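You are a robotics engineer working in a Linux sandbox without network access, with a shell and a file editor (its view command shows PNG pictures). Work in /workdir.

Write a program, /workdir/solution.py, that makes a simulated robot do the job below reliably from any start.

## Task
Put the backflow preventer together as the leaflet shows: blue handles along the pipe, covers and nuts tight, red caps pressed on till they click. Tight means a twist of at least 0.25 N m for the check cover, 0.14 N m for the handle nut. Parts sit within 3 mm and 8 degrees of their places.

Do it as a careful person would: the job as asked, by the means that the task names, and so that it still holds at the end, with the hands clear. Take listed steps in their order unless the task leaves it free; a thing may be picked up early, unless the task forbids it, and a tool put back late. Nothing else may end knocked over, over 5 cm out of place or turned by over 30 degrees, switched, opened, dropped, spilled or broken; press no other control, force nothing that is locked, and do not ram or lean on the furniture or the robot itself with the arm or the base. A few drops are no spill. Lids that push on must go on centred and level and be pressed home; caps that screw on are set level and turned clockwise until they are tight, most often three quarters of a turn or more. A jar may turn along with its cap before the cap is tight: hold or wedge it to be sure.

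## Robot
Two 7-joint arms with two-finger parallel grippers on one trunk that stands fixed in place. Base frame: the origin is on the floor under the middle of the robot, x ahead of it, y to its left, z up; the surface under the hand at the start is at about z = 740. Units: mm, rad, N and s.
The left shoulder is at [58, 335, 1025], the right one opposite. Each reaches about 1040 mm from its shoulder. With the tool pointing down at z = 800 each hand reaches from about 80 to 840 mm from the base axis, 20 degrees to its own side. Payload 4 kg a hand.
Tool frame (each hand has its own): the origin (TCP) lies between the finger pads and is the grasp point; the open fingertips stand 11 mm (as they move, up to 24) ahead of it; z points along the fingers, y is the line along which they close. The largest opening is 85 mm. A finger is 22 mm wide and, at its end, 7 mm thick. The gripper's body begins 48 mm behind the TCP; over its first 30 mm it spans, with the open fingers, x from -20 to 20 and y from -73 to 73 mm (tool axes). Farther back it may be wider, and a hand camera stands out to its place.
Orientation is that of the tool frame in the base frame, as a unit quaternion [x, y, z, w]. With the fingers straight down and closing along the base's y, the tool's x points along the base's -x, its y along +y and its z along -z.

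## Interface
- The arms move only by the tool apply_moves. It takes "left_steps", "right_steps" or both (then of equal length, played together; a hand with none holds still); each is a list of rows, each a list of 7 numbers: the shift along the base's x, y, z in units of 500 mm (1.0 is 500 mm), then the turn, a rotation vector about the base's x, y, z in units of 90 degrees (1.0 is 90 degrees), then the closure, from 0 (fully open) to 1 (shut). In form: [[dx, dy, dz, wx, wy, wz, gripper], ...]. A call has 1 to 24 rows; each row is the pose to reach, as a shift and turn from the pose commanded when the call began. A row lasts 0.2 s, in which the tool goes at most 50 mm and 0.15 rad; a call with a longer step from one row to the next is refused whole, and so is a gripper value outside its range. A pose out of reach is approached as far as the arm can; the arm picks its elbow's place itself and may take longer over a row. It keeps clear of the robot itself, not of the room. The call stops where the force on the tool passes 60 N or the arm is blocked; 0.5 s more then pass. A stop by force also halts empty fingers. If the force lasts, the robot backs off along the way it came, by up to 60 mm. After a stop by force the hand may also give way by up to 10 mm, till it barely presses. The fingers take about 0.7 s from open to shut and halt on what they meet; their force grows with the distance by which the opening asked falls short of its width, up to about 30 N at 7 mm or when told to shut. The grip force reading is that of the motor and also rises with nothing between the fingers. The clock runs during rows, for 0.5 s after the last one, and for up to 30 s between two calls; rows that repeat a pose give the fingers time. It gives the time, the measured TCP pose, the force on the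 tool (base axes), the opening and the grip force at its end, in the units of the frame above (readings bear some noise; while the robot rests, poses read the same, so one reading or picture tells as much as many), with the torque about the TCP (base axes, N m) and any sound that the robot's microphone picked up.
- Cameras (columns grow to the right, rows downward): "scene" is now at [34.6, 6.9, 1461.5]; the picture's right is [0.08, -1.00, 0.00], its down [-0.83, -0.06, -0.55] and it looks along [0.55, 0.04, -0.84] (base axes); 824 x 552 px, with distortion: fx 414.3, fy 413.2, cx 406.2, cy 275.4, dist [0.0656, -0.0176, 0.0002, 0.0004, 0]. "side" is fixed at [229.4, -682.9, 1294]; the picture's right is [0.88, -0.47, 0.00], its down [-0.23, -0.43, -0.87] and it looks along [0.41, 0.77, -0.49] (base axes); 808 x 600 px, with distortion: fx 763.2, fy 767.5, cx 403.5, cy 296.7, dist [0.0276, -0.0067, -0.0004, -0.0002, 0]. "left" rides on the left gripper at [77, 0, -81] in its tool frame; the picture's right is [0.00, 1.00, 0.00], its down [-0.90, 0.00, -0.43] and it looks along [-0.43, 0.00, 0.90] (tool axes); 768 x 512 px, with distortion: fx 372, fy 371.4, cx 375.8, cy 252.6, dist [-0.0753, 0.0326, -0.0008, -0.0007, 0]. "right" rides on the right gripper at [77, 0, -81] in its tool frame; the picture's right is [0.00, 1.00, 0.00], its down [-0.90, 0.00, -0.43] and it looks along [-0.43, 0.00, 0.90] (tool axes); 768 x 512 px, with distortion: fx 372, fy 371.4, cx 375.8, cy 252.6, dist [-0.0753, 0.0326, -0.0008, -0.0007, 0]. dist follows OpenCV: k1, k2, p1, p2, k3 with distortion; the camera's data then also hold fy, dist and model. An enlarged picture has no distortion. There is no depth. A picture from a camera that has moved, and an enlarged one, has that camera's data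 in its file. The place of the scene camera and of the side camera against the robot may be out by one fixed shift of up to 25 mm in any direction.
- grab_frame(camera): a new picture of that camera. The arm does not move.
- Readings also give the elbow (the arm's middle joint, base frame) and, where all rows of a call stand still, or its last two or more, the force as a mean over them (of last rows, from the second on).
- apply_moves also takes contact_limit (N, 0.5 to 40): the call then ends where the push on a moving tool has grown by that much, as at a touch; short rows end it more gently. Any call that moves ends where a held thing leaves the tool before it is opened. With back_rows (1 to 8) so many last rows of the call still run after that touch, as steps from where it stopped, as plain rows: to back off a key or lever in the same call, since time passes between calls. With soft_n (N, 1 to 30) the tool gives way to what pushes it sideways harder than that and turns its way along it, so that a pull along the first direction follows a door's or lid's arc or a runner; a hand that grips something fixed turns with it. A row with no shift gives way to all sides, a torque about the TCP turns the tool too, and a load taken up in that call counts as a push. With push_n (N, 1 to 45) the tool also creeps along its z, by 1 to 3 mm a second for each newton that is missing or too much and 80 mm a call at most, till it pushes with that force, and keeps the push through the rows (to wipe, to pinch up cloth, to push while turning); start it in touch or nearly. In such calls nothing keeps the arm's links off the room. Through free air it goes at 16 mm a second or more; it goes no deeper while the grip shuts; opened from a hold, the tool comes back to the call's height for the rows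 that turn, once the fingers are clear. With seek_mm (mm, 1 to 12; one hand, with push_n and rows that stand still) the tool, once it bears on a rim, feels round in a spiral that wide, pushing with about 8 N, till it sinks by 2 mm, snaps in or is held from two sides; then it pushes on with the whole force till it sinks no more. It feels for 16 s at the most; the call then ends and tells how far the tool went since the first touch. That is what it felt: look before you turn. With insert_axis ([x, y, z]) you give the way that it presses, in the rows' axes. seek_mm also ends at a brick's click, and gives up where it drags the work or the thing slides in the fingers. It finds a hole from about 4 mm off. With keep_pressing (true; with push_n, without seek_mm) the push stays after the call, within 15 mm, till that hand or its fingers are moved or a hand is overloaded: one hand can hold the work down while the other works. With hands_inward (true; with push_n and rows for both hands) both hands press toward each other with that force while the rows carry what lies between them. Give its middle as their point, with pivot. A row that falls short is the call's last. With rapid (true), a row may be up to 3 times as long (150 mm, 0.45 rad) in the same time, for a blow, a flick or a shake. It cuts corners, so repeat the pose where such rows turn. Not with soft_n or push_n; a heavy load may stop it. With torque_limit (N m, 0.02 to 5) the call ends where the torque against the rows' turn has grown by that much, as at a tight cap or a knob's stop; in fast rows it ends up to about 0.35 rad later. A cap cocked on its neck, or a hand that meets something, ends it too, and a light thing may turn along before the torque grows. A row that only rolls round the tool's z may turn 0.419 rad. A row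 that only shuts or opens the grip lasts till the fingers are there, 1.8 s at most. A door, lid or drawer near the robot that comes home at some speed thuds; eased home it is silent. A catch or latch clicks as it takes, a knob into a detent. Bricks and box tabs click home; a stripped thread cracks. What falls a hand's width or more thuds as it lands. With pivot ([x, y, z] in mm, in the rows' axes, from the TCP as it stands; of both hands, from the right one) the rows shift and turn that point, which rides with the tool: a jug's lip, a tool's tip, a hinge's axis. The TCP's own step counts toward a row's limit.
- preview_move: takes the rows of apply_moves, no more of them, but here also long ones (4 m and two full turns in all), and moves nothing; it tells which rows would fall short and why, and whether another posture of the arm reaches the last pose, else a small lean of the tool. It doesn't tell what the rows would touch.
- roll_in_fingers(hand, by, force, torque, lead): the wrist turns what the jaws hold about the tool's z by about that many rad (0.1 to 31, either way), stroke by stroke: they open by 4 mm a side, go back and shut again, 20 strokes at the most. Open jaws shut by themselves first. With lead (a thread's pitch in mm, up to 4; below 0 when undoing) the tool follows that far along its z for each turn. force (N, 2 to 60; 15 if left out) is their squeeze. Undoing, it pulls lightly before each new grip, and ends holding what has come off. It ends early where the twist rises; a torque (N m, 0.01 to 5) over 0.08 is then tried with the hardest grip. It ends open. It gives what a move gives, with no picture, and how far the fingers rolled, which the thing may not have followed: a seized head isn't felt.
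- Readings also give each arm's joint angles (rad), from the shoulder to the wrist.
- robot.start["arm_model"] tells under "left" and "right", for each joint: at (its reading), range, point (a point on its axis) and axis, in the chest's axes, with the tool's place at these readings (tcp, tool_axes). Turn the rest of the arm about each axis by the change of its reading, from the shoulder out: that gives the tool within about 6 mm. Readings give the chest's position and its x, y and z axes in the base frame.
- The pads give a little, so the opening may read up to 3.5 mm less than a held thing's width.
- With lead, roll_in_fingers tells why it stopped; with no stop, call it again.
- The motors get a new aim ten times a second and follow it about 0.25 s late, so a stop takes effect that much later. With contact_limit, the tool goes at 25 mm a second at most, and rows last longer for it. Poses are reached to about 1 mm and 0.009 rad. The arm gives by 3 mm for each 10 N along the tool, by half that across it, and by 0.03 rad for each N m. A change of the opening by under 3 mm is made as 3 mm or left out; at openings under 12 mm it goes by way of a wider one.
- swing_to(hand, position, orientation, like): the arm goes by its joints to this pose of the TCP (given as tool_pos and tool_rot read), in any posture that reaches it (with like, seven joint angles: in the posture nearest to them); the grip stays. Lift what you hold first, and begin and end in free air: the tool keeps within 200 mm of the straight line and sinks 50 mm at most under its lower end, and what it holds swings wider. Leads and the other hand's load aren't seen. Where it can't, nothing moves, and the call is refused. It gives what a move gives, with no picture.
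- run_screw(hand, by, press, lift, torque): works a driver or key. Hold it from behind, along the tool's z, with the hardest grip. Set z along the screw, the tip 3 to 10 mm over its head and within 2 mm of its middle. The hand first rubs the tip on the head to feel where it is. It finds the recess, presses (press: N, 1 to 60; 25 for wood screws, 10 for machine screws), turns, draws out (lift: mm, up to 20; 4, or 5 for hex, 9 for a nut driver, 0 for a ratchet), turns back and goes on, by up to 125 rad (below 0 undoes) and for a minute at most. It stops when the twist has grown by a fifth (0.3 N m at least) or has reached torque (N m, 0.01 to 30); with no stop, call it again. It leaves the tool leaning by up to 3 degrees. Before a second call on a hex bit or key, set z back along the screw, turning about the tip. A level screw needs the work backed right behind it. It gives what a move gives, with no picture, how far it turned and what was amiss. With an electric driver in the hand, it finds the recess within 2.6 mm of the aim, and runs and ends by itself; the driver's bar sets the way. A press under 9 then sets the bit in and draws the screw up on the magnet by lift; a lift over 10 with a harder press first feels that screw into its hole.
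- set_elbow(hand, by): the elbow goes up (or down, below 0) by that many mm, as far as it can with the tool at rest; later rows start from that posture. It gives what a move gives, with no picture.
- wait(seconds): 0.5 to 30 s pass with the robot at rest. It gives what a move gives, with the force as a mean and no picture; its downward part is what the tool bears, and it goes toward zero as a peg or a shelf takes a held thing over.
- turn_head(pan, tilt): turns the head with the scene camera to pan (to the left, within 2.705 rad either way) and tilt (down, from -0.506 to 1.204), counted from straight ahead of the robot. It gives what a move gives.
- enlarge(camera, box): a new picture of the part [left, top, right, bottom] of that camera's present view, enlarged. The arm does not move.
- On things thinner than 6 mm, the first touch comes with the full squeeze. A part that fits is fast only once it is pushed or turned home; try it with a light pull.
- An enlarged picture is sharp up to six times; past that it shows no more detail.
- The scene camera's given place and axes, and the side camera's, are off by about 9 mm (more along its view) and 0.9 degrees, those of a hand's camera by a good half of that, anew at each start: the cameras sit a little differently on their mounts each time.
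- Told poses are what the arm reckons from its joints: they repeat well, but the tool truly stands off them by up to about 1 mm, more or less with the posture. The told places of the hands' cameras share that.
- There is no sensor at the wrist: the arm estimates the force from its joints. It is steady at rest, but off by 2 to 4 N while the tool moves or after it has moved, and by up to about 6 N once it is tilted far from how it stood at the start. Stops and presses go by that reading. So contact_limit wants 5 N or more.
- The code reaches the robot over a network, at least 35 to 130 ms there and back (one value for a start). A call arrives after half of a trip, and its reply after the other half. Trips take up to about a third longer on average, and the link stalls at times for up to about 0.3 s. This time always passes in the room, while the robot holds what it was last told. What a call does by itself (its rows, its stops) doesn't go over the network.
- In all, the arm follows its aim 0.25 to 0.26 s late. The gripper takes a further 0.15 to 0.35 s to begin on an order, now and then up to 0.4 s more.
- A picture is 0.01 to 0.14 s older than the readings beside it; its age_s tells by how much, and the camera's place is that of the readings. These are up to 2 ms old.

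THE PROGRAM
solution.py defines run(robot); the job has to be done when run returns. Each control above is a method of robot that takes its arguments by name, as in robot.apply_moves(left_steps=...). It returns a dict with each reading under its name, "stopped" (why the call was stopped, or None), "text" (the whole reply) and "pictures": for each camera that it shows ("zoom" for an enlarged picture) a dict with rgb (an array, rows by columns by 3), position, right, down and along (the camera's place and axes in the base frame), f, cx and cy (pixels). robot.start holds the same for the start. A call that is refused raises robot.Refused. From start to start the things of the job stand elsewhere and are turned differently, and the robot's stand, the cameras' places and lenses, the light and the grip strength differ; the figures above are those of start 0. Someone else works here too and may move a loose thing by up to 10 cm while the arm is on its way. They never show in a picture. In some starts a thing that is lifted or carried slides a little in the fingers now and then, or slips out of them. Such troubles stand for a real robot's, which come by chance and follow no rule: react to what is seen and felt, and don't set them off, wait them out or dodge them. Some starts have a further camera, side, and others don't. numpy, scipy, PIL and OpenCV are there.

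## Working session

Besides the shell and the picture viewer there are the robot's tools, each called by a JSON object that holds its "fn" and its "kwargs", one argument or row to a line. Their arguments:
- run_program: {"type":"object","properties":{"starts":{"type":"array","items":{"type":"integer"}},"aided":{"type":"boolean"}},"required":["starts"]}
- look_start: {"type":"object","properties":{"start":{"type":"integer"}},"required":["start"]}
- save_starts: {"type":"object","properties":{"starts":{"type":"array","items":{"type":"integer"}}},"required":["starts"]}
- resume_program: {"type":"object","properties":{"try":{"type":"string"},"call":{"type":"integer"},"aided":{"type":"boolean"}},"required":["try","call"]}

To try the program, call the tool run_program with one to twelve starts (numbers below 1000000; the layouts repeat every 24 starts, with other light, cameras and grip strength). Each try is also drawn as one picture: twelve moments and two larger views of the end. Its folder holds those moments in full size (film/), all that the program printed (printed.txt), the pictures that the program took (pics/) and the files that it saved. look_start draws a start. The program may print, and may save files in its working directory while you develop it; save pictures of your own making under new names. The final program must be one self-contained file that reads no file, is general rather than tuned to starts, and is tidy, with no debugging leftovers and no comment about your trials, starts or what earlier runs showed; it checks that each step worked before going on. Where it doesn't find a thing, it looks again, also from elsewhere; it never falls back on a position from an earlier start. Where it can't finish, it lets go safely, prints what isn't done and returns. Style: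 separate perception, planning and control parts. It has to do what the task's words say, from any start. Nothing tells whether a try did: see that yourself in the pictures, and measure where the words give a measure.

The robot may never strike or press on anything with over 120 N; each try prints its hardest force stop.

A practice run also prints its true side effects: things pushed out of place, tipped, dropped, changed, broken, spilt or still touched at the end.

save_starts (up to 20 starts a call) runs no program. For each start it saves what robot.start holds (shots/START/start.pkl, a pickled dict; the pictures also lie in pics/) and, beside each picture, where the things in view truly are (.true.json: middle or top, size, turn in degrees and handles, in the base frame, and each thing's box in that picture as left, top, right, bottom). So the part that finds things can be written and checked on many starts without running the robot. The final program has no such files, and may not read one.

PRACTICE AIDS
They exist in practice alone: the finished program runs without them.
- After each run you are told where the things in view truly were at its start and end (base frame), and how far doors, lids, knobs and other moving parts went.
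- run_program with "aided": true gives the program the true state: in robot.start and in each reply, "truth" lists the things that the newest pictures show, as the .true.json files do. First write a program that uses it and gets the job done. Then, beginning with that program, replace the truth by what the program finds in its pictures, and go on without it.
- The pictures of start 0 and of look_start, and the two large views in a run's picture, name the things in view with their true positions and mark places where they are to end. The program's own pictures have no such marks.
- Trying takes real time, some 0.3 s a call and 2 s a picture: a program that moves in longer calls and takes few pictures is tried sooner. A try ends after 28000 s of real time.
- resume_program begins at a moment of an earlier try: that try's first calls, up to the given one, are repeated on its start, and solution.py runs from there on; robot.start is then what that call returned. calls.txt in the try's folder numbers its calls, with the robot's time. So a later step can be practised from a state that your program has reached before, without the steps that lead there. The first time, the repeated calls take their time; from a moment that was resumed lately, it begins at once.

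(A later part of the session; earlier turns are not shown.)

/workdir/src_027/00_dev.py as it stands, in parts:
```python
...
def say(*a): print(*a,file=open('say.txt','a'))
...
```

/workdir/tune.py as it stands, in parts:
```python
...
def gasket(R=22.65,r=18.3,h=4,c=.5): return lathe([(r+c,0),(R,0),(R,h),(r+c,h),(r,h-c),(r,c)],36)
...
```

{"fn": "run_program", "kwargs": {
  "starts": [76,86,88,70,79,90,73,83]
}}

```text
start 76: the program ran to its end; ended at 2159 s after 787 calls; force stops 0; side effects: none; picture: runs/031_start76/film.png
truly, at the start (base frame, mm): backflow preventer middle [635.0, 207.0, 785.0], turned 4.0 degrees; check seat middle [519.0, 423.0, 764.0], turned 44.0 degrees; check poppet middle [457.0, 382.0, 763.0], turned -54.0 degrees; check spring middle [498.0, 317.0, 747.0], turned -5.0 degrees; cover gasket middle [615.0, 380.0, 761.0], turned -90.0 degrees; tee handle middle [674.0, 603.0, 749.0], turned 1.0 degrees; check seat middle [545.0, -100.0, 765.0], turned -90.0 degrees; check poppet middle [530.0, -7.0, 750.0], turned 48.0 degrees; check spring middle [463.0, -143.0, 756.0], turned 121.0 degrees; cover gasket middle [615.0, -100.0, 761.0], turned -90.0 degrees; tee handle middle [682.0, -128.0, 755.0], turned 129.0 degrees; check cover middle [625.0, 483.0, 768.0], turned -160.0 degrees; handle nut middle [680.0, 530.0, 760.0], turned -90.0 degrees; test cock cap middle [709.0, 444.0, 757.0], turned -110.0 degrees; check cover middle [598.0, -210.0, 769.0], turned 29.0 degrees; handle nut middle [680.0, -250.0, 761.0], turned -90.0 degrees
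truly, at the end (base frame, mm): backflow preventer middle [577.0, 153.0, 785.0], turned 5.0 degrees; check seat middle [619.0, 157.0, 817.0], turned 34.0 degrees; check poppet middle [620.0, 157.0, 825.0], turned -82.0 degrees; check spring middle [621.0, 157.0, 830.0], turned -69.0 degrees; cover gasket middle [619.0, 157.0, 825.0], turned -116.0 degrees; tee handle middle [704.0, 165.0, 813.0], turned -169.0 degrees; check seat middle [535.0, 149.0, 817.0], turned -68.0 degrees; check poppet middle [535.0, 150.0, 825.0], turned -59.0 degrees; check spring middle [535.0, 151.0, 830.0], turned 147.0 degrees; cover gasket middle [535.0, 149.0, 825.0], turned -129.0 degrees; tee handle middle [450.0, 140.0, 813.0], turned -169.0 degrees; check cover middle [619.0, 156.0, 834.0], turned 175.0 degrees; handle nut middle [704.0, 165.0, 822.0], turned -105.0 degrees; test cock cap middle [666.0, 121.0, 804.0], turned -143.0 degrees; check cover middle [535.0, 149.0, 834.0], turned 75.0 degrees; handle nut middle [450.0, 140.0, 822.0], turned -50.0 degrees
Setback at the seats: the seat has moved
Setback at the seats: the seat is not where it was seen
Setback at the springs: the spring does not go in
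The backflow preventer is put together.

start 86: the program ran to its end; ended at 2424 s after 928 calls; force stops 0; side effects: none; picture: runs/031_start86/film.png
truly, at the start (base frame, mm): backflow preventer middle [552.0, 17.0, 785.0], turned -9.0 degrees; check seat middle [542.0, 315.0, 764.0], turned -169.0 degrees; check poppet middle [440.0, 366.0, 750.0], turned 85.0 degrees; check spring middle [514.0, 226.0, 747.0], turned 12.0 degrees; cover gasket middle [609.0, 290.0, 761.0], turned -87.0 degrees; tee handle middle [600.0, 440.0, 754.0], turned -86.0 degrees; check seat middle [524.0, -151.0, 762.0], turned 80.0 degrees; check poppet middle [537.0, -300.0, 772.0], turned -173.0 degrees; check spring middle [406.0, -233.0, 756.0], turned 166.0 degrees; cover gasket middle [615.0, -200.0, 761.0], turned -90.0 degrees; tee handle middle [692.0, -185.0, 755.0], turned -50.0 degrees; check cover middle [605.0, 365.0, 768.0], turned -86.0 degrees; handle nut middle [665.0, 444.0, 760.0], turned -86.0 degrees; test cock cap middle [709.0, 226.0, 748.0], turned -75.0 degrees; check cover middle [608.0, -296.0, 769.0], turned 75.0 degrees; handle nut middle [680.0, -350.0, 761.0], turned -90.0 degrees
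truly, at the end (base frame, mm): backflow preventer middle [528.0, -7.0, 785.0], turned -10.0 degrees; check seat middle [569.0, -14.0, 817.0], turned 150.0 degrees; check poppet middle [569.0, -15.0, 825.0], turned 48.0 degrees; check spring middle [569.0, -15.0, 830.0], turned -70.0 degrees; cover gasket middle [569.0, -14.0, 825.0], turned -94.0 degrees; tee handle middle [401.0, 14.0, 813.0], turned 176.0 degrees; check seat middle [486.0, 0.0, 817.0], turned -169.0 degrees; check poppet middle [487.0, 0.0, 825.0], turned -143.0 degrees; check spring middle [488.0, 0.0, 830.0], turned -175.0 degrees; cover gasket middle [486.0, 0.0, 825.0], turned -42.0 degrees; tee handle middle [654.0, -28.0, 813.0], turned -5.0 degrees; check cover middle [486.0, 0.0, 834.0], turned -133.0 degrees; handle nut middle [402.0, 14.0, 822.0], turned -140.0 degrees; test cock cap middle [436.0, -32.0, 804.0], turned -36.0 degrees; check cover middle [569.0, -14.0, 834.0], turned 117.0 degrees; handle nut middle [654.0, -28.0, 822.0], turned -78.0 degrees
Setback at the caps: stopped in row 5 (right hand): the held thing left the tool; the commanded pose is now the measured one
Setback at the caps: the cap has moved
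Setback at the caps: the cap is not where it was seen
Setback at the poppets: the body is not where it was
Setback at the poppets: the body is not where it was
Setback at the poppets: stopped in row 24 (right hand): the arm was blocked (upper arm on something outside); the commanded pose is now the measured one
Setback at the poppets: the body is not where it was
Setback at the poppets: the body is not where it was
The backflow preventer is put together.

start 88: the program ran to its end; ended at 1880 s after 701 calls; force stops 0; side effects: none; picture: runs/031_start88/film.png
truly, at the start (base frame, mm): backflow preventer middle [670.0, -11.0, 785.0], turned 155.0 degrees; check seat middle [410.0, 224.0, 755.0], turned -106.0 degrees; check poppet middle [603.0, 140.0, 750.0], turned -18.0 degrees; check spring middle [587.0, 454.0, 747.0], turned 7.0 degrees; cover gasket middle [665.0, 230.0, 761.0], turned -90.0 degrees; tee handle middle [730.0, 235.0, 754.0], turned 107.0 degrees; check seat middle [603.0, -221.0, 765.0], turned -32.0 degrees; check poppet middle [595.0, -320.0, 776.0], turned -90.0 degrees; check spring middle [536.0, -407.0, 756.0], turned 176.0 degrees; cover gasket middle [665.0, -250.0, 761.0], turned -90.0 degrees; tee handle middle [791.0, -417.0, 755.0], turned 0.0 degrees; check cover middle [665.0, 305.0, 768.0], turned -90.0 degrees; handle nut middle [730.0, 380.0, 760.0], turned -90.0 degrees; test cock cap middle [720.0, 442.0, 748.0], turned 32.0 degrees; check cover middle [665.0, -325.0, 769.0], turned -90.0 degrees; handle nut middle [730.0, -400.0, 761.0], turned -90.0 degrees
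truly, at the end (base frame, mm): backflow preventer middle [568.0, -46.0, 785.0], turned 154.0 degrees; check seat middle [606.0, -65.0, 817.0], turned -132.0 degrees; check poppet middle [531.0, -28.0, 825.0], turned 166.0 degrees; check spring middle [532.0, -28.0, 830.0], turned 149.0 degrees; cover gasket middle [530.0, -28.0, 825.0], turned -128.0 degrees; tee handle middle [453.0, 9.0, 813.0], turned 160.0 degrees; check seat middle [530.0, -28.0, 817.0], turned -14.0 degrees; check poppet middle [607.0, -64.0, 825.0], turned -69.0 degrees; check spring middle [607.0, -64.0, 830.0], turned -159.0 degrees; cover gasket middle [606.0, -65.0, 825.0], turned -44.0 degrees; tee handle middle [684.0, -101.0, 813.0], turned -20.0 degrees; check cover middle [530.0, -28.0, 834.0], turned -141.0 degrees; handle nut middle [684.0, -101.0, 822.0], turned -139.0 degrees; test cock cap middle [585.0, -10.0, 804.0], turned -82.0 degrees; check cover middle [606.0, -64.0, 834.0], turned -81.0 degrees; handle nut middle [453.0, 9.0, 822.0], turned -65.0 degrees
Setback at the springs: stopped in row 20 (left hand): the held thing left the tool; the commanded pose is now the measured one
Setback at the nuts: the nut is not where it was seen
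The backflow preventer is put together.

start 70: the program ran to its end; ended at 2900 s after 1289 calls; force stops 0; side effects: none; picture: runs/031_start70/film.png
truly, at the start (base frame, mm): backflow preventer middle [649.0, -11.0, 785.0], turned 33.0 degrees; check seat middle [541.0, 356.0, 762.0], turned -17.0 degrees; check poppet middle [498.0, 286.0, 763.0], turned 122.0 degrees; check spring middle [527.0, 428.0, 747.0], turned -92.0 degrees; cover gasket middle [665.0, 230.0, 761.0], turned -90.0 degrees; tee handle middle [711.0, 445.0, 751.0], turned -38.0 degrees; check seat middle [587.0, -253.0, 764.0], turned -132.0 degrees; check poppet middle [570.0, -177.0, 763.0], turned 10.0 degrees; check spring middle [483.0, -225.0, 756.0], turned -147.0 degrees; cover gasket middle [660.0, -238.0, 761.0], turned -91.0 degrees; tee handle middle [775.0, -345.0, 754.0], turned 125.0 degrees; check cover middle [665.0, 305.0, 768.0], turned -90.0 degrees; handle nut middle [730.0, 380.0, 760.0], turned -90.0 degrees; test cock cap middle [732.0, 347.0, 757.0], turned -116.0 degrees; check cover middle [659.0, -313.0, 768.0], turned -91.0 degrees; handle nut middle [722.0, -390.0, 760.0], turned -91.0 degrees
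truly, at the end (base frame, mm): backflow preventer middle [567.0, 24.0, 785.0], turned 33.0 degrees; check seat middle [532.0, 1.0, 817.0], turned -43.0 degrees; check poppet middle [533.0, 1.0, 825.0], turned 95.0 degrees; check spring middle [527.0, 428.0, 747.0], turned -92.0 degrees; cover gasket middle [532.0, 1.0, 825.0], turned -85.0 degrees; tee handle middle [675.0, 93.0, 813.0], turned 39.0 degrees; check seat middle [602.0, 47.0, 817.0], turned -115.0 degrees; check poppet middle [602.0, 47.0, 825.0], turned -30.0 degrees; check spring middle [534.0, 1.0, 830.0], turned -121.0 degrees; cover gasket middle [123.0, 162.0, 69.0], turned -28.0 degrees; tee handle middle [459.0, -45.0, 813.0], turned -142.0 degrees; check cover middle [532.0, 1.0, 834.0], turned -128.0 degrees; handle nut middle [675.0, 93.0, 822.0], turned -126.0 degrees; test cock cap middle [661.0, 37.0, 804.0], turned 140.0 degrees; check cover middle [602.0, 46.0, 834.0], turned -117.0 degrees; handle nut middle [459.0, -45.0, 822.0], turned -67.0 degrees
Setback at the springs: the fingers did not close on the spring as planned
Setback at the springs: the spring is not where it was seen
Setback at the springs: the spring is not where it was seen
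Setback at the springs: the spring is not where it was seen
Setback at the springs: the spring is not where it was seen
Setback at the springs: the spring has moved
Setback at the springs: the fingers did not close on the spring as planned
Setback at the springs: the fingers did not close on the spring as planned
Setback at the springs: the fingers did not close on the spring as planned
Setback at the springs: the spring has moved
Setback at the springs: the fingers did not close on the spring as planned
Setback at the springs: the spring has moved
Setback at the springs: the fingers did not close on the spring as planned
Setback at the springs: the spring has moved
Setback at the springs: the spring has moved
Setback at the gaskets: the gasket is not in the hand
Setback at the gaskets: the gasket is not seen at its place
Setback at the gaskets: no gasket was found
Setback at the gaskets: no gasket was found
Setback at the gaskets: no gasket was found
Setback at the gaskets: no gasket was found
Setback at the gaskets: no gasket was found
Setback at the gaskets: no gasket was found
Setback at the gaskets: no gasket was found
Setback at the gaskets: no gasket was found
Setback at the gaskets: no gasket was found
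Setback at the gaskets: no gasket was found
Setback at the gaskets: no gasket was found
Setback at the gaskets: no gasket was found
Setback at the covers: the cover is not in the hand
Setback at the nuts: the nut is not where it was seen
Not fitted: 1 spring(s), 1 gasket(s)

start 79: the program ran to its end; ended at 2737 s after 1169 calls; force stops 0; side effects: none; picture: runs/031_start79/film.png
truly, at the start (base frame, mm): backflow preventer middle [628.0, -46.0, 785.0], turned 172.0 degrees; check seat middle [474.0, 261.0, 755.0], turned -180.0 degrees; check poppet middle [448.0, 148.0, 763.0], turned 144.0 degrees; check spring middle [504.0, 199.0, 765.0], turned 148.0 degrees; cover gasket middle [615.0, 180.0, 761.0], turned -90.0 degrees; tee handle middle [646.0, 387.0, 750.0], turned -1.0 degrees; check seat middle [545.0, -300.0, 765.0], turned -90.0 degrees; check poppet middle [545.0, -370.0, 776.0], turned -90.0 degrees; check spring middle [556.0, -424.0, 766.0], turned 46.0 degrees; cover gasket middle [615.0, -300.0, 761.0], turned -90.0 degrees; tee handle middle [751.0, -320.0, 755.0], turned -92.0 degrees; check cover middle [615.0, 286.0, 768.0], turned -17.0 degrees; handle nut middle [680.0, 330.0, 760.0], turned -90.0 degrees; test cock cap middle [711.0, 349.0, 757.0], turned -122.0 degrees; check cover middle [615.0, -375.0, 769.0], turned -90.0 degrees; handle nut middle [680.0, -450.0, 761.0], turned -90.0 degrees
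truly, at the end (base frame, mm): backflow preventer middle [556.0, -71.0, 785.0], turned 171.0 degrees; check seat middle [598.0, -77.0, 817.0], turned 157.0 degrees; check poppet middle [516.0, -64.0, 825.0], turned 134.0 degrees; check spring middle [517.0, -63.0, 830.0], turned 123.0 degrees; cover gasket middle [515.0, -65.0, 825.0], turned -112.0 degrees; tee handle middle [430.0, -51.0, 813.0], turned 177.0 degrees; check seat middle [515.0, -64.0, 817.0], turned -55.0 degrees; check poppet middle [598.0, -76.0, 825.0], turned -62.0 degrees; check spring middle [598.0, -76.0, 830.0], turned 80.0 degrees; cover gasket middle [598.0, -77.0, 825.0], turned 5.0 degrees; tee handle middle [683.0, -90.0, 813.0], turned 174.0 degrees; check cover middle [367.0, 65.0, 763.0], turned 47.0 degrees; handle nut middle [430.0, -51.0, 822.0], turned -134.0 degrees; test cock cap middle [562.0, -31.0, 804.0], turned -163.0 degrees; check cover middle [598.0, -77.0, 834.0], turned -80.0 degrees; handle nut middle [683.0, -90.0, 822.0], turned -80.0 degrees
Setback at the caps: a pose was out of reach
While clearing the right hand: a pose was out of reach
While clearing the right hand: a pose was out of reach
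Setback at the caps: the cap is not where it was seen
Setback at the caps: the cap has moved
Setback at the caps: the cap is not where it was seen
Setback at the caps: the cap does not go in
While clearing the right hand: a pose was out of reach
Setback at the covers: stopped in row 10 (left hand): the held thing left the tool; the commanded pose is now the measured one
Setback at the covers: stopped in row 16 (left hand): the arm was blocked (upper arm on something outside); the commanded pose is now the measured one
While clearing the left hand: stopped in row 3 (left hand): the arm was blocked (upper arm on something outside); the commanded pose is now the measured one
While clearing the left hand: stopped in row 2 (left hand): the arm was blocked (upper arm on something outside); the commanded pose is now the measured one
Setback at the covers: no cover was found
Not fitted: 1 cover(s)

start 90: the program ran to its end; ended at 1760 s after 654 calls; force stops 0; side effects: none; picture: runs/031_start90/film.png
truly, at the start (base frame, mm): backflow preventer middle [558.0, 93.0, 785.0], turned -168.0 degrees; check seat middle [493.0, 468.0, 761.0], turned -89.0 degrees; check poppet middle [460.0, 410.0, 763.0], turned -4.0 degrees; check spring middle [391.0, 295.0, 756.0], turned -50.0 degrees; cover gasket middle [616.0, 271.0, 761.0], turned -91.0 degrees; tee handle middle [742.0, 495.0, 745.0], turned 152.0 degrees; check seat middle [526.0, -204.0, 765.0], turned 82.0 degrees; check poppet middle [545.0, -270.0, 776.0], turned -90.0 degrees; check spring middle [487.0, -267.0, 756.0], turned -133.0 degrees; cover gasket middle [615.0, -200.0, 761.0], turned -90.0 degrees; tee handle middle [615.0, -350.0, 755.0], turned -90.0 degrees; check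 cover middle [619.0, 480.0, 767.0], turned 123.0 degrees; handle nut middle [682.0, 421.0, 760.0], turned -90.0 degrees; test cock cap middle [716.0, 300.0, 757.0], turned 33.0 degrees; check cover middle [615.0, -275.0, 769.0], turned -90.0 degrees; handle nut middle [680.0, -350.0, 761.0], turned -90.0 degrees
truly, at the end (base frame, mm): backflow preventer middle [558.0, 93.0, 785.0], turned -168.0 degrees; check seat middle [599.0, 102.0, 817.0], turned 164.0 degrees; check poppet middle [599.0, 103.0, 825.0], turned -36.0 degrees; check spring middle [598.0, 103.0, 830.0], turned -64.0 degrees; cover gasket middle [599.0, 102.0, 825.0], turned -77.0 degrees; tee handle middle [683.0, 120.0, 813.0], turned -163.0 degrees; check seat middle [517.0, 85.0, 817.0], turned 110.0 degrees; check poppet middle [517.0, 84.0, 825.0], turned -63.0 degrees; check spring middle [518.0, 85.0, 830.0], turned -107.0 degrees; cover gasket middle [517.0, 85.0, 825.0], turned 146.0 degrees; tee handle middle [433.0, 67.0, 813.0], turned 18.0 degrees; check cover middle [599.0, 102.0, 834.0], turned 63.0 degrees; handle nut middle [683.0, 120.0, 822.0], turned -118.0 degrees; test cock cap middle [634.0, 150.0, 804.0], turned 17.0 degrees; check cover middle [517.0, 84.0, 834.0], turned -57.0 degrees; handle nut middle [433.0, 67.0, 822.0], turned -57.0 degrees
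Setback at the gaskets: the gasket has swung round in the fingers
Setback at the gaskets: the gasket is not where it was seen
The backflow preventer is put together.

start 73: the program ran to its end; ended at 2035 s after 822 calls; force stops 0; side effects: none; picture: runs/031_start73/film.png
truly, at the start (base frame, mm): backflow preventer middle [551.0, 56.0, 785.0], turned -20.0 degrees; check seat middle [396.0, 406.0, 755.0], turned 119.0 degrees; check poppet middle [580.0, 430.0, 772.0], turned -175.0 degrees; check spring middle [394.0, 234.0, 756.0], turned 176.0 degrees; cover gasket middle [621.0, 287.0, 761.0], turned -91.0 degrees; tee handle middle [624.0, 437.0, 754.0], turned -91.0 degrees; check seat middle [545.0, -200.0, 765.0], turned -90.0 degrees; check poppet middle [545.0, -270.0, 776.0], turned -90.0 degrees; check spring middle [335.0, -210.0, 756.0], turned 142.0 degrees; cover gasket middle [615.0, -200.0, 761.0], turned -90.0 degrees; tee handle middle [730.0, -177.0, 755.0], turned 100.0 degrees; check cover middle [622.0, 362.0, 768.0], turned -91.0 degrees; handle nut middle [689.0, 435.0, 760.0], turned -91.0 degrees; test cock cap middle [707.0, 480.0, 757.0], turned -104.0 degrees; check cover middle [615.0, -275.0, 769.0], turned -90.0 degrees; handle nut middle [680.0, -350.0, 761.0], turned -90.0 degrees
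truly, at the end (base frame, mm): backflow preventer middle [545.0, 60.0, 785.0], turned -21.0 degrees; check seat middle [585.0, 45.0, 817.0], turned 68.0 degrees; check poppet middle [506.0, 74.0, 825.0], turned 138.0 degrees; check spring middle [585.0, 46.0, 830.0], turned 153.0 degrees; cover gasket middle [585.0, 45.0, 825.0], turned -97.0 degrees; tee handle middle [665.0, 14.0, 813.0], turned 158.0 degrees; check seat middle [506.0, 74.0, 817.0], turned -65.0 degrees; check poppet middle [585.0, 45.0, 825.0], turned -52.0 degrees; check spring middle [507.0, 74.0, 830.0], turned 149.0 degrees; cover gasket middle [506.0, 74.0, 825.0], turned -76.0 degrees; tee handle middle [426.0, 105.0, 813.0], turned -21.0 degrees; check cover middle [585.0, 45.0, 834.0], turned -136.0 degrees; handle nut middle [426.0, 105.0, 822.0], turned -144.0 degrees; test cock cap middle [531.0, 22.0, 804.0], turned -151.0 degrees; check cover middle [506.0, 75.0, 834.0], turned -62.0 degrees; handle nut middle [665.0, 14.0, 822.0], turned -75.0 degrees
Setback at the gaskets: stopped in row 4 (right hand): the held thing left the tool; the commanded pose is now the measured one
Setback at the gaskets: the gasket is not seen at its place
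Setback at the gaskets: no gasket was found
Setback at the gaskets: no gasket was found
Setback at the gaskets: stopped in row 13 (right hand): the held thing left the tool; the commanded pose is now the measured one
Setback at the nuts: the nut is not where it was seen
The backflow preventer is put together.

start 83: the program ran to its end; ended at 1851 s after 735 calls; force stops 0; side effects: none; picture: runs/031_start83/film.png
truly, at the start (base frame, mm): backflow preventer middle [610.0, -42.0, 785.0], turned 28.0 degrees; check seat middle [479.0, 212.0, 755.0], turned 25.0 degrees; check poppet middle [585.0, 270.0, 772.0], turned 52.0 degrees; check spring middle [584.0, 169.0, 747.0], turned -1.0 degrees; cover gasket middle [663.0, 233.0, 761.0], turned -91.0 degrees; tee handle middle [635.0, 406.0, 754.0], turned 54.0 degrees; check seat middle [593.0, -215.0, 765.0], turned -148.0 degrees; check poppet middle [574.0, -351.0, 772.0], turned 151.0 degrees; check spring middle [541.0, -412.0, 756.0], turned 133.0 degrees; cover gasket middle [665.0, -250.0, 761.0], turned -90.0 degrees; tee handle middle [807.0, -333.0, 755.0], turned -71.0 degrees; check cover middle [664.0, 308.0, 768.0], turned -91.0 degrees; handle nut middle [730.0, 383.0, 760.0], turned -91.0 degrees; test cock cap middle [746.0, 265.0, 757.0], turned 139.0 degrees; check cover middle [665.0, -325.0, 769.0], turned -90.0 degrees; handle nut middle [730.0, -400.0, 761.0], turned -90.0 degrees
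truly, at the end (base frame, mm): backflow preventer middle [550.0, -25.0, 785.0], turned 28.0 degrees; check seat middle [514.0, -45.0, 817.0], turned -6.0 degrees; check poppet middle [588.0, -5.0, 825.0], turned 27.0 degrees; check spring middle [589.0, -5.0, 830.0], turned 24.0 degrees; cover gasket middle [587.0, -5.0, 825.0], turned -135.0 degrees; tee handle middle [663.0, 36.0, 813.0], turned 34.0 degrees; check seat middle [587.0, -5.0, 817.0], turned -135.0 degrees; check poppet middle [514.0, -45.0, 825.0], turned 174.0 degrees; check spring middle [514.0, -44.0, 830.0], turned 165.0 degrees; cover gasket middle [514.0, -45.0, 825.0], turned -3.0 degrees; tee handle middle [438.0, -86.0, 813.0], turned 34.0 degrees; check cover middle [513.0, -45.0, 834.0], turned -147.0 degrees; handle nut middle [663.0, 36.0, 822.0], turned -133.0 degrees; test cock cap middle [494.0, -101.0, 804.0], turned 97.0 degrees; check cover middle [587.0, -5.0, 834.0], turned -69.0 degrees; handle nut middle [438.0, -86.0, 822.0], turned -71.0 degrees
Setback at the springs: the spring does not go in
Setback at the gaskets: the gasket is not in the hand
The backflow preventer is put together.
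```

```bash
cd /workdir; awk '/===== spring/{c++} c>=2' runs/031_start70/say.txt | grep -v "^  \.\|^body\|^correct\|^slide\|^survey" | sed -E 's/^stock.*(spring[^;]*;).*/stock \1/' | cut -c1-160 | head -70
```

```text
===== spring right (42, 0) [ 871. -138.  781.] 589.3 real 725
inspect spring [ 878.48 -141.04  781.2 ] moved [ 7.85 -2.68  0.26] foot 770.7 tilt 79.7 match 0.63 out 0.41
inspect spring [ 879.26 -145.5   768.95] moved [  8.64  -7.13 -11.98] foot 750.8 tilt 29.4 match 0.65 out 0.45
plan (20, 28, 2) w 15.5 cost 13.3 lean 30 -> (42, 0) cost 2.5 drop 0.0 lean 20
last look match 0.37 all 0.54 [-0.08  0.31  0.64]
SETBACK spring Setback the fingers did not close on the spring as planned
===== spring right (42, 0) [ 879. -145.  769.] 610.3 real 747
inspect spring [ 881.25 -145.09  752.62] moved [  1.99   0.41 -16.33] foot 743.4 tilt 95.7 match 0.62 out 0.39
inspect spring [ 889.12 -153.63  768.8 ] moved [ 9.86 -8.13 -0.16] foot 760.8 tilt 91.0 match 0.25 out 0.08
SETBACK spring Missing the spring is not where it was seen
stock spring[621.  77. 751.] t86 r0.28;
===== spring left (42, 0) [621.  77. 751.] 654.9 real 811
inspect spring [612.18  57.19 758.24] moved [ -8.95 -19.75   6.78] foot 748.2 tilt 81.4 match 0.00 out 0.02
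inspect spring [634.82  87.23 761.63] moved [13.7  10.3  10.16] foot 743.9 tilt 38.2 match 0.23 out 0.17
SETBACK spring Missing the spring is not where it was seen
stock spring[ 721. -387.  756.] t16 r0.35;
===== spring right (42, 0) [ 721. -387.  756.] 721.5 real 905
inspect spring [ 720.77 -388.96  759.26] moved [-0.67 -1.94  3.21] foot 741.3 tilt 14.9 match 0.38 out 0.19
inspect spring [ 722.39 -379.19  753.27] moved [ 0.95  7.84 -2.78] foot 735.9 tilt 42.1 match 0.17 out 0.14
SETBACK spring Missing the spring is not where it was seen
stock spring[732. 379. 752.] t15 r0.27;
===== spring left (42, 0) [732. 379. 752.] 796.7 real 1000
inspect spring [729.2  379.95 761.59] moved [-2.51  1.04  9.42] foot 743.5 tilt 18.4 match 0.34 out 0.18
inspect spring [732.61 382.54 761.4 ] moved [0.9  3.63 9.22] foot 743.4 tilt 33.3 match 0.16 out 0.10
SETBACK spring Missing the spring is not where it was seen
stock spring[879.  -4. 766.] t47 r0.26;
===== spring right (42, 0) [879.  -4. 766.] 870.3 real 1096
inspect spring [882.48  13.45 774.69] moved [ 3.93 17.52  8.55] foot 760.7 tilt 64.7 match 0.50 out 0.45
inspect spring [881.49   4.76 787.35] moved [ 2.94  8.82 21.21] foot 769.4 tilt 16.5 match 0.52 out 0.46
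plan (40, 28, 2) w 15.5 cost 13.9 lean 39 -> (42, 0) cost 11.0 drop 0.9 lean 40
last look match 0.42 all 0.45 [  0.1    5.67 -21.44]
SETBACK spring Setback the spring has moved
===== spring left (42, 0) [881.   5. 787.] 904.5 real 1135
inspect spring [883.3   12.79 788.58] moved [1.81 8.03 1.22] foot 770.4 tilt 29.0 match 0.57 out 0.54
inspect spring [882.81  18.65 789.45] moved [ 1.32 13.89  2.09] foot 780.4 tilt 85.3 match 0.57 out 0.56
plan (-70, 28, 2) w 15.5 cost 21.2 lean 38 -> (42, 0) cost 34.1 drop 3.3 lean 70
last look match 0.35 all 0.47 [-0.13 -0.59  3.6 ]
SETBACK spring Setback the fingers did not close on the spring as planned
===== spring left (42, 0) [883.  19. 789.] 932.0 real 1161
inspect spring [883.16  30.63 800.08] moved [ 0.35 11.98 10.63] foot 788.8 tilt 76.6 match 0.55 out 0.58
inspect spring [883.12  17.86 775.14] moved [  0.31  -0.79 -14.31] foot 764.9 tilt 80.4 match 0.53 out 0.55
plan (80, 28, 5) w 15.5 cost 18.4 lean 44 -> [460.  160.  747.7] cost 5.1 drop 0.0 lean 10
last look match 0.37 all 0.44 [ 0.16 -0.6  -3.37]
SETBACK spring Setback the fingers did not close on the spring as planned
===== spring left (42, 0) [883.  18. 775.] 957.0 real 1189
inspect spring [886.77  30.99 782.69] moved [ 3.65 13.13  7.56] foot 764.5 tilt 29.4 match 0.62 out 0.40
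inspect spring [886.88  27.37 777.28] moved [3.77 9.51 2.15] foot 759.2 tilt 30.2 match 0.62 out 0.38
plan (30, 28, 3.5) w 15.5 cost 14.4 lean 36 -> (42, 0) cost 6.5 drop 0.8 lean 30
last look match 0.54 all 0.53 [ 0.09  0.12 -0.99]
SETBACK spring Setback the fingers did not close on the spring as planned
===== spring left (42, 0) [887.  27. 777.] 978.0 real 1210
inspect spring [887.25  40.45 792.12] moved [ 0.37 13.08 14.83] foot 774.1 tilt 33.8 match 0.62 out 0.47
inspect spring [887.78  43.54 788.56] moved [ 0.9  16.17 11.27] foot 774.0 tilt 118.6 match 0.56 out 0.54
plan (-50, 28, 2) w 15.5 cost 21.0 lean 38 -> (42, 0) cost 18.1 drop 2.0 lean 50
last look match 0.30 all 0.49 [-0.34 -3.81 -1.28]
SETBACK spring Setback the spring has moved
===== spring left (42, 0) [888.  44. 789.] 995.1 real 1229
inspect spring [887.58  41.65 787.46] moved [-0.2  -1.89 -1.1 ] foot 769.4 tilt 33.0 match 0.60 out 0.46
inspect spring [887.54  40.44 786.08] moved [-0.24 -3.1  -2.48] foot 768.1 tilt 34.6 match 0.60 out 0.47
plan (30, 28, 2) w 15.5 cost 33.7 lean 38 -> (42, 0) cost 5.5 drop 0.0 lean 30
last look match 0.31 all 0.51 [-0.02 -0.77  0.73]
SETBACK spring Setback the fingers did not close on the spring as planned
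===== spring left (42, 0) [888.  40. 786.] 1017.0 real 1250
inspect spring [887.3   40.6  786.36] moved [-0.24  0.16  0.29] foot 768.5 tilt 35.3 match 0.59 out 0.46
inspect spring [887.33  46.89 797.72] moved [-0.21  6.46 11.65] foot 780.3 tilt 41.4 match 0.60 out 0.53
plan (-60, 28, 2) w 15.5 cost 16.6 lean 39 -> (42, 0) cost 25.7 drop 2.8 lean 60
last look match 0.23 all 0.49 [-0.22 -2.74 -1.08]
SETBACK spring Setback the spring has moved
===== spring left (42, 0) [887.  47. 798.] 1034.6 real 1269
inspect spring [887.94  54.07 800.31] moved [0.61 7.17 2.59] foot 788.1 tilt 72.7 match 0.53 out 0.55
```

```bash
cd /workdir && awk '/===== cover/{c++} c>=1' runs/031_start79/say.txt | grep -v "^  \.\|^body\|^correct\|^slide\|^survey" | cut -c1-200 | head -60; grep -n "blocked" runs/031_start79/say.txt runs/031_start86/say.txt | cut -c1-330
```

```text
===== cover left (42, 0) [616. 286. 767.] 1243.1 real 1626
inspect cover [614.75 285.91 768.21] moved [-0.88 -0.18  1.  ] foot 749.0 tilt 0.0 match 0.73 out 0.49
plan (0, 34, 7) w 31.4 cost 0.2 lean 0 -> (42, 0) cost 0.0 drop 0.0 lean 0
last look match 0.67 all 0.71 [-0.    0.16  0.01]
load cover shift [0.06 0.03 0.85] turn [-0.1  0.3 -0.1] match 0.72
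SETBACK cover Missing stopped in row 10 (left hand): the held thing left the tool; the commanded pose is now the measured one
stock cover[ 616. -376.  758.] t0 r0.63; cover[651.  86. 760.] t177 r0.57; handle[646. 387. 750.] t44 r0.89; handle[ 751. -320.  753.] t0 r0.77; nut[680. 330. 763.] t14 r0.61; nut[ 678. -449.  759.] t
inspect cover [528.17 -67.53 840.98] moved [12.54 -4.12  3.76] foot 816.3 tilt 109.4 match 0.06 out 0.05
inspect cover [503.07 -59.92 834.58] moved [-12.56   3.49  -2.65] foot 804.4 tilt 30.4 match 0.00 out 0.00
  at place cover [ 0.55 -0.42 -0.62] tilt 1.0 yaw 12 match 0.21 no
  at place cover [ 5.88 -8.07  2.99] tilt 30.4 yaw -178 match 0.00 no
===== cover right (-42, 0) [ 616. -376.  758.] 1328.5 real 1730
inspect cover [ 615.95 -374.27  768.23] moved [-0.49  1.24  9.8 ] foot 749.0 tilt 0.1 match 0.74 out 0.62
plan (0, 34, 7) w 31.4 cost 0.0 lean 0 -> (-42, 0) cost 0.0 drop 0.0 lean 0
last look match 0.71 all 0.74 [-0.02  0.06  0.01]
load cover shift [-0.04 -0.1   0.68] turn [ 0.3 -0.2  0.6] match 0.70
load cover shift [ 0.02 -0.11  0.69] turn [ 0.2 -0.1  0.3] match 0.82
lowered short 0.24 [-0.1   0.21]
rolled 7.5 height 77.5 tips 106.48
rolled 7.5 height 75.7 tips 102.68
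rolled 3.8 height 74.8 tips 101.38
  at place cover [-0.09  0.1   0.04] tilt 0.3 yaw 48 match 0.79 HOME
===== cover left (42, 0) [651.  86. 760.] 1483.9 real 2129
inspect cover [649.56  84.98 759.27] moved [-1.11 -1.29 -0.79] foot 740.0 tilt 179.8 match 0.59 out 0.66
inspect cover [649.47  84.92 759.23] moved [-1.19 -1.35 -0.82] foot 740.0 tilt 179.9 match 0.58 out 0.71
plan (140, 9, 7) w 54 cost 13.0 lean 40 -> [420.  160.  766.9] cost 18.6 drop 0.0 lean 50
last look match 0.54 all 0.56 [-0.03  0.06  0.03]
load cover shift [ 0.76 -0.01  0.42] turn [0.3 0.1 0.6] match 0.54
SETBACK cover Setback stopped in row 16 (left hand): the arm was blocked (upper arm on something outside); the commanded pose is now the measured one
stock handle[ 753. -321.  750.] t16 r0.88; handle[645. 387. 751.] t43 r0.87; nut[ 680. -448.  761.] t31 r0.48; nut[823. -50. 771.] t73 r0.36;
SETBACK cover Missing no cover was found
stock cover[427. 132. 763.] t118 r0.60; handle[646. 387. 750.] t43 r0.84; handle[ 752. -320.  753.] t4 r0.76; nut[ 680. -449.  759.] t0 r0.68; nut[680. 330. 762.] t0 r0.52;
===== cover left (42, 0) [427. 132. 763.] 1649.0 real 2367
inspect cover [426.29 132.17 762.98] moved [-0.66 -0.1   0.11] foot 740.0 tilt 117.3 match 0.61 out 0.56
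inspect cover [426.06 132.16 762.97] moved [-0.89 -0.11  0.1 ] foot 740.0 tilt 117.4 match 0.62 out 0.60
plan (100, 9, 7) w 54 cost 4.1 lean 17 -> [340.  80. 767.] cost 1.8 drop 0.0 lean 10
last look match 0.73 all 0.64 [-0.04 -0.    0.01]
load cover shift [ 0.1  -0.12  0.57] turn [-0.2  0.7  0.3] match 0.68
===== cover left (42, 0) [357.  70. 766.] 1702.1 real 2423
inspect cover [366.76  65.14 762.98] moved [ 9.86 -5.23 -3.34] foot 740.0 tilt 117.3 match 0.57 out 0.72
inspect cover [366.78  65.16 762.99] moved [ 9.88 -5.21 -3.34] foot 740.0 tilt 117.3 match 0.55 out 0.75
plan (100, 9, 7) w 54 cost 3.9 lean 17 -> [340.  80. 767.] cost 1.2 drop 0.0 lean 10
last look match 0.71 all 0.59 [-0.03 -0.08  0.01]
load cover shift [-0.04 -0.04  0.69] turn [0.1 0.4 0.1] match 0.71
===== cover left (42, 0) [357.  71. 767.] 1743.5 real 2468
inspect cover [367.18  65.58 764.86] moved [10.38 -5.23 -1.98] foot 740.1 tilt 117.2 match 0.44 out 0.70
inspect cover [367.26  65.69 762.99] moved [10.46 -5.12 -3.85] foot 740.0 tilt 117.3 match 0.56 out 0.75
plan (100, 9, 7) w 54 cost 3.9 lean 17 -> [340.  80. 767.] cost 1.2 drop 0.0 lean 10
last look match 0.71 all 0.59 [0.02 0.01 0.01]
load cover shift [ 0.19 -0.02  0.46] turn [ 0.1  0.2 -0.1] match 0.69
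===== cover left (42, 0) [357.  71. 766.] 1785.1 real 2515
inspect cover [366.81  65.37 762.95] moved [ 9.97 -5.39 -3.55] foot 740.0 tilt 117.4 match 0.57 out 0.72
inspect cover [367.07  65.44 762.96] moved [10.23 -5.32 -3.53] foot 740.0 tilt 117.4 match 0.56 out 0.75
plan (100, 9, 7) w 54 cost 3.9 lean 17 -> [340.  80. 767.] cost 1.2 drop 0.0 lean 10
last look match 0.70 all 0.59 [ 0.05 -0.09  0.01]
load cover shift [0.24 0.01 0.57] turn [-0.1  0.3 -0.2] match 0.69
===== cover left (42, 0) [357.  70. 767.] 1826.4 real 2565
inspect cover [366.73  65.2  762.97] moved [ 9.67 -5.22 -3.61] foot 740.0 tilt 117.3 match 0.58 out 0.72
inspect cover [366.78  65.21 762.98] moved [ 9.71 -5.2  -3.6 ] foot 740.0 tilt 117.3 match 0.57 out 0.74
plan (100, 9, 7) w 54 cost 3.9 lean 17 -> [340.  80. 767.] cost 1.2 drop 0.0 lean 10
runs/031_start79/say.txt:731:  .744 1525.2  left_st=22 [465.1, 143.2, 810.1] F[1.2, 0.8, -2.5] T-0.24 o53.6/45.0 q[-1.1, 0.3, -0.3] the left upper arm leant on something, up to 23 N stops so far: 1 stopped in row 16 (left hand): the arm was blocked (upper arm on something outside); the commanded pose is now the measured one
runs/031_start79/say.txt:732:SETBACK cover Setback stopped in row 16 (left hand): the arm was blocked (upper arm on something outside); the commanded pose is now the measured one
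runs/031_start79/say.txt:733:  .745 1526.6  left_st=8 [455.6, 145.1, 807.7] F[1.2, -1.3, -0.6] T0.0 o53.6/44.4 q[-1.1, 0.3, -0.4] the left upper arm leant on something, up to 35 N stops so far: 2 stopped in row 3 (left hand): the arm was blocked (upper arm on something outside); the commanded pose is now the measured one
runs/031_start79/say.txt:734:  .746 1528.8  left_st=7 [447.3, 139.2, 809.8] F[0.2, 0.2, -3.7] T-0.01 o53.6/44.1 q[-1.1, 0.2, -0.5] the left upper arm leant on something, up to 71 N hardest press of base, trunk or arm so far: 70 N stops so far: 3 stopped in row 2 (left hand): the arm was blocked (upper arm on something outside); 
runs/031_start86/say.txt:424:  .469 927.9  right_s=24 [565.4, -38.2, 895.9] F[-0.5, -0.2, -0.8] T-0.15 o8.9/37.3 q[-1.8, 0.6, 1.0] the right upper arm leant on something, up to 20 N stops so far: 1 stopped in row 24 (right hand): the arm was blocked (upper arm on something outside); the commanded pose is now the measured one
runs/031_start86/say.txt:425:SETBACK poppet Setback stopped in row 24 (right hand): the arm was blocked (upper arm on something outside); the commanded pose is now the measured one
```

```bash
cd /workdir && for s in 70 73 83 90; do echo "## $s"; python3 - $s <<'E'
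import sys,re
t=open('/workdir/runs/031_start%s/say.txt'%sys.argv[1]).read()
for b in t.split('===== ')[1:]:
    if b.startswith('gasket') and re.search('SETBACK gasket.*(left the tool|not in the hand|swung)',b):
        ls=b.split('\n'); i=[k for k,l in enumerate(ls) if l.startswith('plan')][0]; j=[k for k,l in enumerate(ls) if l.startswith('SETBACK')][0]
        print(ls[0][:50]); print(ls[i-1][:110]); print(ls[i][:100])
        for l in ls[i+4:j+1]:
            if not l.startswith('body'): print(re.sub(r' q\[.*?\]| T-?[\d.]+','',l)[:170])
E
done
```

```text
## 70
gasket right (-42, 0) [ 662. -235.  759.] 1095.5 r
inspect gasket [ 660.98 -237.7   760.83] moved [-0.82 -2.22  1.8 ] foot 758.9 tilt 0.0 match 0.63 out 0.74
plan (0,) w 8.8 cost -11.9 lean 36 -> (-42, 0) cost 8.1 drop 0.0 lean 36
  .603 1117.3  contact=6.0 right_s=6 [638.7, -215.5, 779.4] F[1.8, -0.4, 3.7] o14.7/0.1
  .604 1119.6  contact=5 right_s=10 [638.5, -215.0, 776.9] F[2.3, -1.4, 5.8] o15.3/0.2 stopped in row 9 (right hand): TOUCH
  .605 1121.0  right_s=2 [639.4, -215.8, 779.1] F[2.0, 0.5, 5.5] o8.1/31.7
  .606 1122.5  contact=15 right_s=10 [638.5, -216.0, 791.7] F[0.7, -2.1, 0.5] o1.5/0.1 stopped in row 6 (right hand): the held thing left the tool; the commanded pose is 
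SETBACK gasket Missing the gasket is not in the hand
## 73
gasket right (-42, 0) [ 615. -200.  760.] 636.7 re
inspect gasket [ 615.39 -200.18  761.82] moved [0.18 0.13 1.52] foot 759.9 tilt 0.0 match 0.67 out 0.76
plan (0,) w 8.8 cost -11.8 lean 36 -> (-42, 0) cost 8.1 drop 0.0 lean 36
  .378 659.1  contact=6.0 right_s=6 [593.8, -176.9, 781.0] F[-0.3, 1.2, 0.9] o15.1/0.0
  .379 661.7  contact=5 right_s=10 [593.6, -176.7, 776.7] F[-1.9, 1.1, 4.6] o15.1/0.1
  .380 663.1  right_s=2 [595.0, -177.2, 779.3] F[-0.1, 1.1, 7.0] o7.9/36.6
  .381 665.7  contact=15 right_s=10 [593.4, -177.4, 800.3] F[-1.1, 1.9, 1.5] o7.9/36.4
load gasket shift [0.96 0.51 0.04] turn [ 1.8 -1.  -2.2] match 0.51
  .383 667.4  right_s=14 [557.8, -92.7, 843.8] F[-2.2, 0.5, 1.3] o1.3/0.2 stopped in row 4 (right hand): the held thing left the tool; the commanded pose is now the measu
SETBACK gasket Missing stopped in row 4 (right hand): the held thing left the tool; the commanded pose is now the measured one
gasket right (-42, 0) [ 585. -151.  747.] 734.9 re
inspect gasket [ 584.83 -150.96  748.14] moved [-0.55 -0.    0.74] foot 739.9 tilt 16.4 match 0.58 out 0.77
plan (3.141592653589793,) w 8.8 cost -19.6 lean 5 -> (-42, 0) cost 19.5 drop 14.5 lean 18
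  .429 762.5  right_s=3 [578.7, -169.2, 795.8] F[-1.3, 1.7, 0.8] o14.8/0.2
  .430 764.3  contact=6.0 right_s=6 [578.0, -169.3, 777.7] F[0.5, 1.7, 0.5] o14.8/0.0
  .431 766.8  contact=5 right_s=10 [578.8, -169.1, 774.7] F[-0.1, 1.5, 1.7] o14.8/0.1 stopped in row 10 (right hand): TOUCH
  .432 768.2  right_s=2 [578.7, -169.1, 774.6] F[-0.1, 1.6, 0.5] o7.6/37.7
  .433 771.3  contact=15 right_s=10 [579.3, -169.0, 799.5] F[-1.4, 0.9, 0.6] o7.6/24.0
load gasket shift [ 0.12 -0.55 -1.49] turn [ 2.9 -1.  -0.8] match 0.54
  .435 774.6  right_s=13 [515.3, 51.6, 880.4] F[0.2, 1.5, 0.1] o7.6/23.6
  .437 776.0  right_s=3 [516.6, 51.0, 875.7] F[-0.3, 1.3, 0.3] o7.6/23.8
load gasket shift [-0.26  0.14  0.69] turn [-0.4  2.2 -1.1] match 0.57 shift [ 0.12 -0.6  -1.7 ] turn [ 3.1 -0.7  0.8] match 0.62
correct [ 1.5  -0.23  0.77] [1.73 4.4  0.52]
  .440 777.6  right_s=3 [517.4, 50.4, 876.1] F[0.0, 1.4, 0.8] o7.6/23.8
  .441 779.4  contact=6.0 right_s=6 [517.5, 51.1, 867.0] F[-0.7, 0.7, 1.6] o7.6/23.6
lowered short 0.03 [-0.68  0.14]
  .442 780.9  right_s=2 [517.6, 51.1, 867.1] F[0.0, 1.3, 1.3] o17.3/0.0
  .443 782.7  right_s=6 [522.6, 42.6, 895.5] F[-0.3, 1.5, 0.0] o17.3/0.0
  .444 784.3  right_s=2 [522.6, 42.6, 895.3] F[-0.3, 1.5, 0.0] o59.9/0.1
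  at place gasket [ 0.9   0.24 -1.7 ] tilt 1.0 yaw -0 match 0.00 no
  .446 786.1  right_s=5 [495.4, 70.3, 925.5] F[0.3, 0.5, 0.6] o59.9/0.0
  .448 791.4  right_s=23 [498.8, 77.2, 926.1] F[-0.6, 0.7, 1.0] o59.9/0.0
inspect gasket [506.55  74.52 823.86] moved [-0.32  0.6  -3.86] foot 821.9 tilt 0.0 match 0.00 out 0.00
  .450 797.2  right_s=23 [502.4, 69.9, 926.2] F[-1.2, 1.1, 0.7] o59.9/0.0
  .451 801.2  right_s=17 [505.0, 65.4, 926.5] F[-0.4, 1.3, 2.0] o59.9/0.1
inspect gasket [506.55  73.82 823.64] moved [-0.31 -0.1  -4.08] foot 821.7 tilt 0.0 match 0.00 out 0.00
  at place gasket [-0.26 -0.16 -1.12] tilt 0.4 yaw -0 match 0.00 no
  at place gasket [-0.26 -0.2  -1.08] tilt 0.0 yaw 21 match 0.00 no
SETBACK gasket Missing the gasket is not seen at its place
## 83
gasket right (-42, 0) [ 664. -249.  759.] 727.3 re
inspect gasket [ 665.27 -249.16  761.87] moved [ 0.86 -0.45  2.52] foot 759.9 tilt 0.0 match 0.65 out 0.66
plan (3.141592653589793,) w 8.8 cost -11.9 lean 36 -> (-42, 0) cost 8.1 drop 0.0 lean 36
  .428 748.0  contact=6.0 right_s=6 [642.2, -270.8, 780.7] F[0.8, 1.8, 0.7] o14.5/0.0
  .429 750.6  contact=5 right_s=10 [642.5, -270.9, 776.9] F[0.2, 1.4, 5.6] o14.8/0.9
  .430 752.5  right_s=2 [644.0, -271.2, 779.1] F[-0.4, 3.0, 8.0] o8.1/33.3
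  .431 754.7  contact=15 right_s=10 [642.8, -271.3, 799.5] F[-0.6, 2.9, 1.1] o2.0/0.0 stopped in row 9 (right hand): the held thing left the tool; the commanded pose is n
SETBACK gasket Missing the gasket is not in the hand
## 90
gasket right (42, 0) [ 615. -198.  759.] 646.6 rea
inspect gasket [ 615.67 -199.62  761.07] moved [ 0.89 -1.39  1.89] foot 759.1 tilt 0.0 match 0.62 out 0.73
plan (0,) w 8.8 cost -11.8 lean 36 -> (42, 0) cost 8.3 drop 0.0 lean 36
  .369 670.5  contact=6.0 right_s=6 [594.8, -176.0, 779.9] F[0.1, 1.2, 2.4] o15.2/0.1
  .370 673.1  contact=5 right_s=10 [594.6, -175.7, 776.3] F[0.7, 0.2, 3.6] o15.2/0.1 stopped in row 10 (right hand): TOUCH
  .371 674.7  right_s=2 [596.1, -175.3, 779.0] F[1.5, -0.6, 7.9] o7.7/30.5
  .372 677.3  contact=15 right_s=10 [595.0, -175.7, 801.1] F[1.5, -2.3, 0.8] o4.5/25.4
load gasket shift [-0.71  1.1  -0.23] turn [-1.2 -0.7 -0.1] match 0.15
SETBACK gasket Setback the gasket has swung round in the fingers
```

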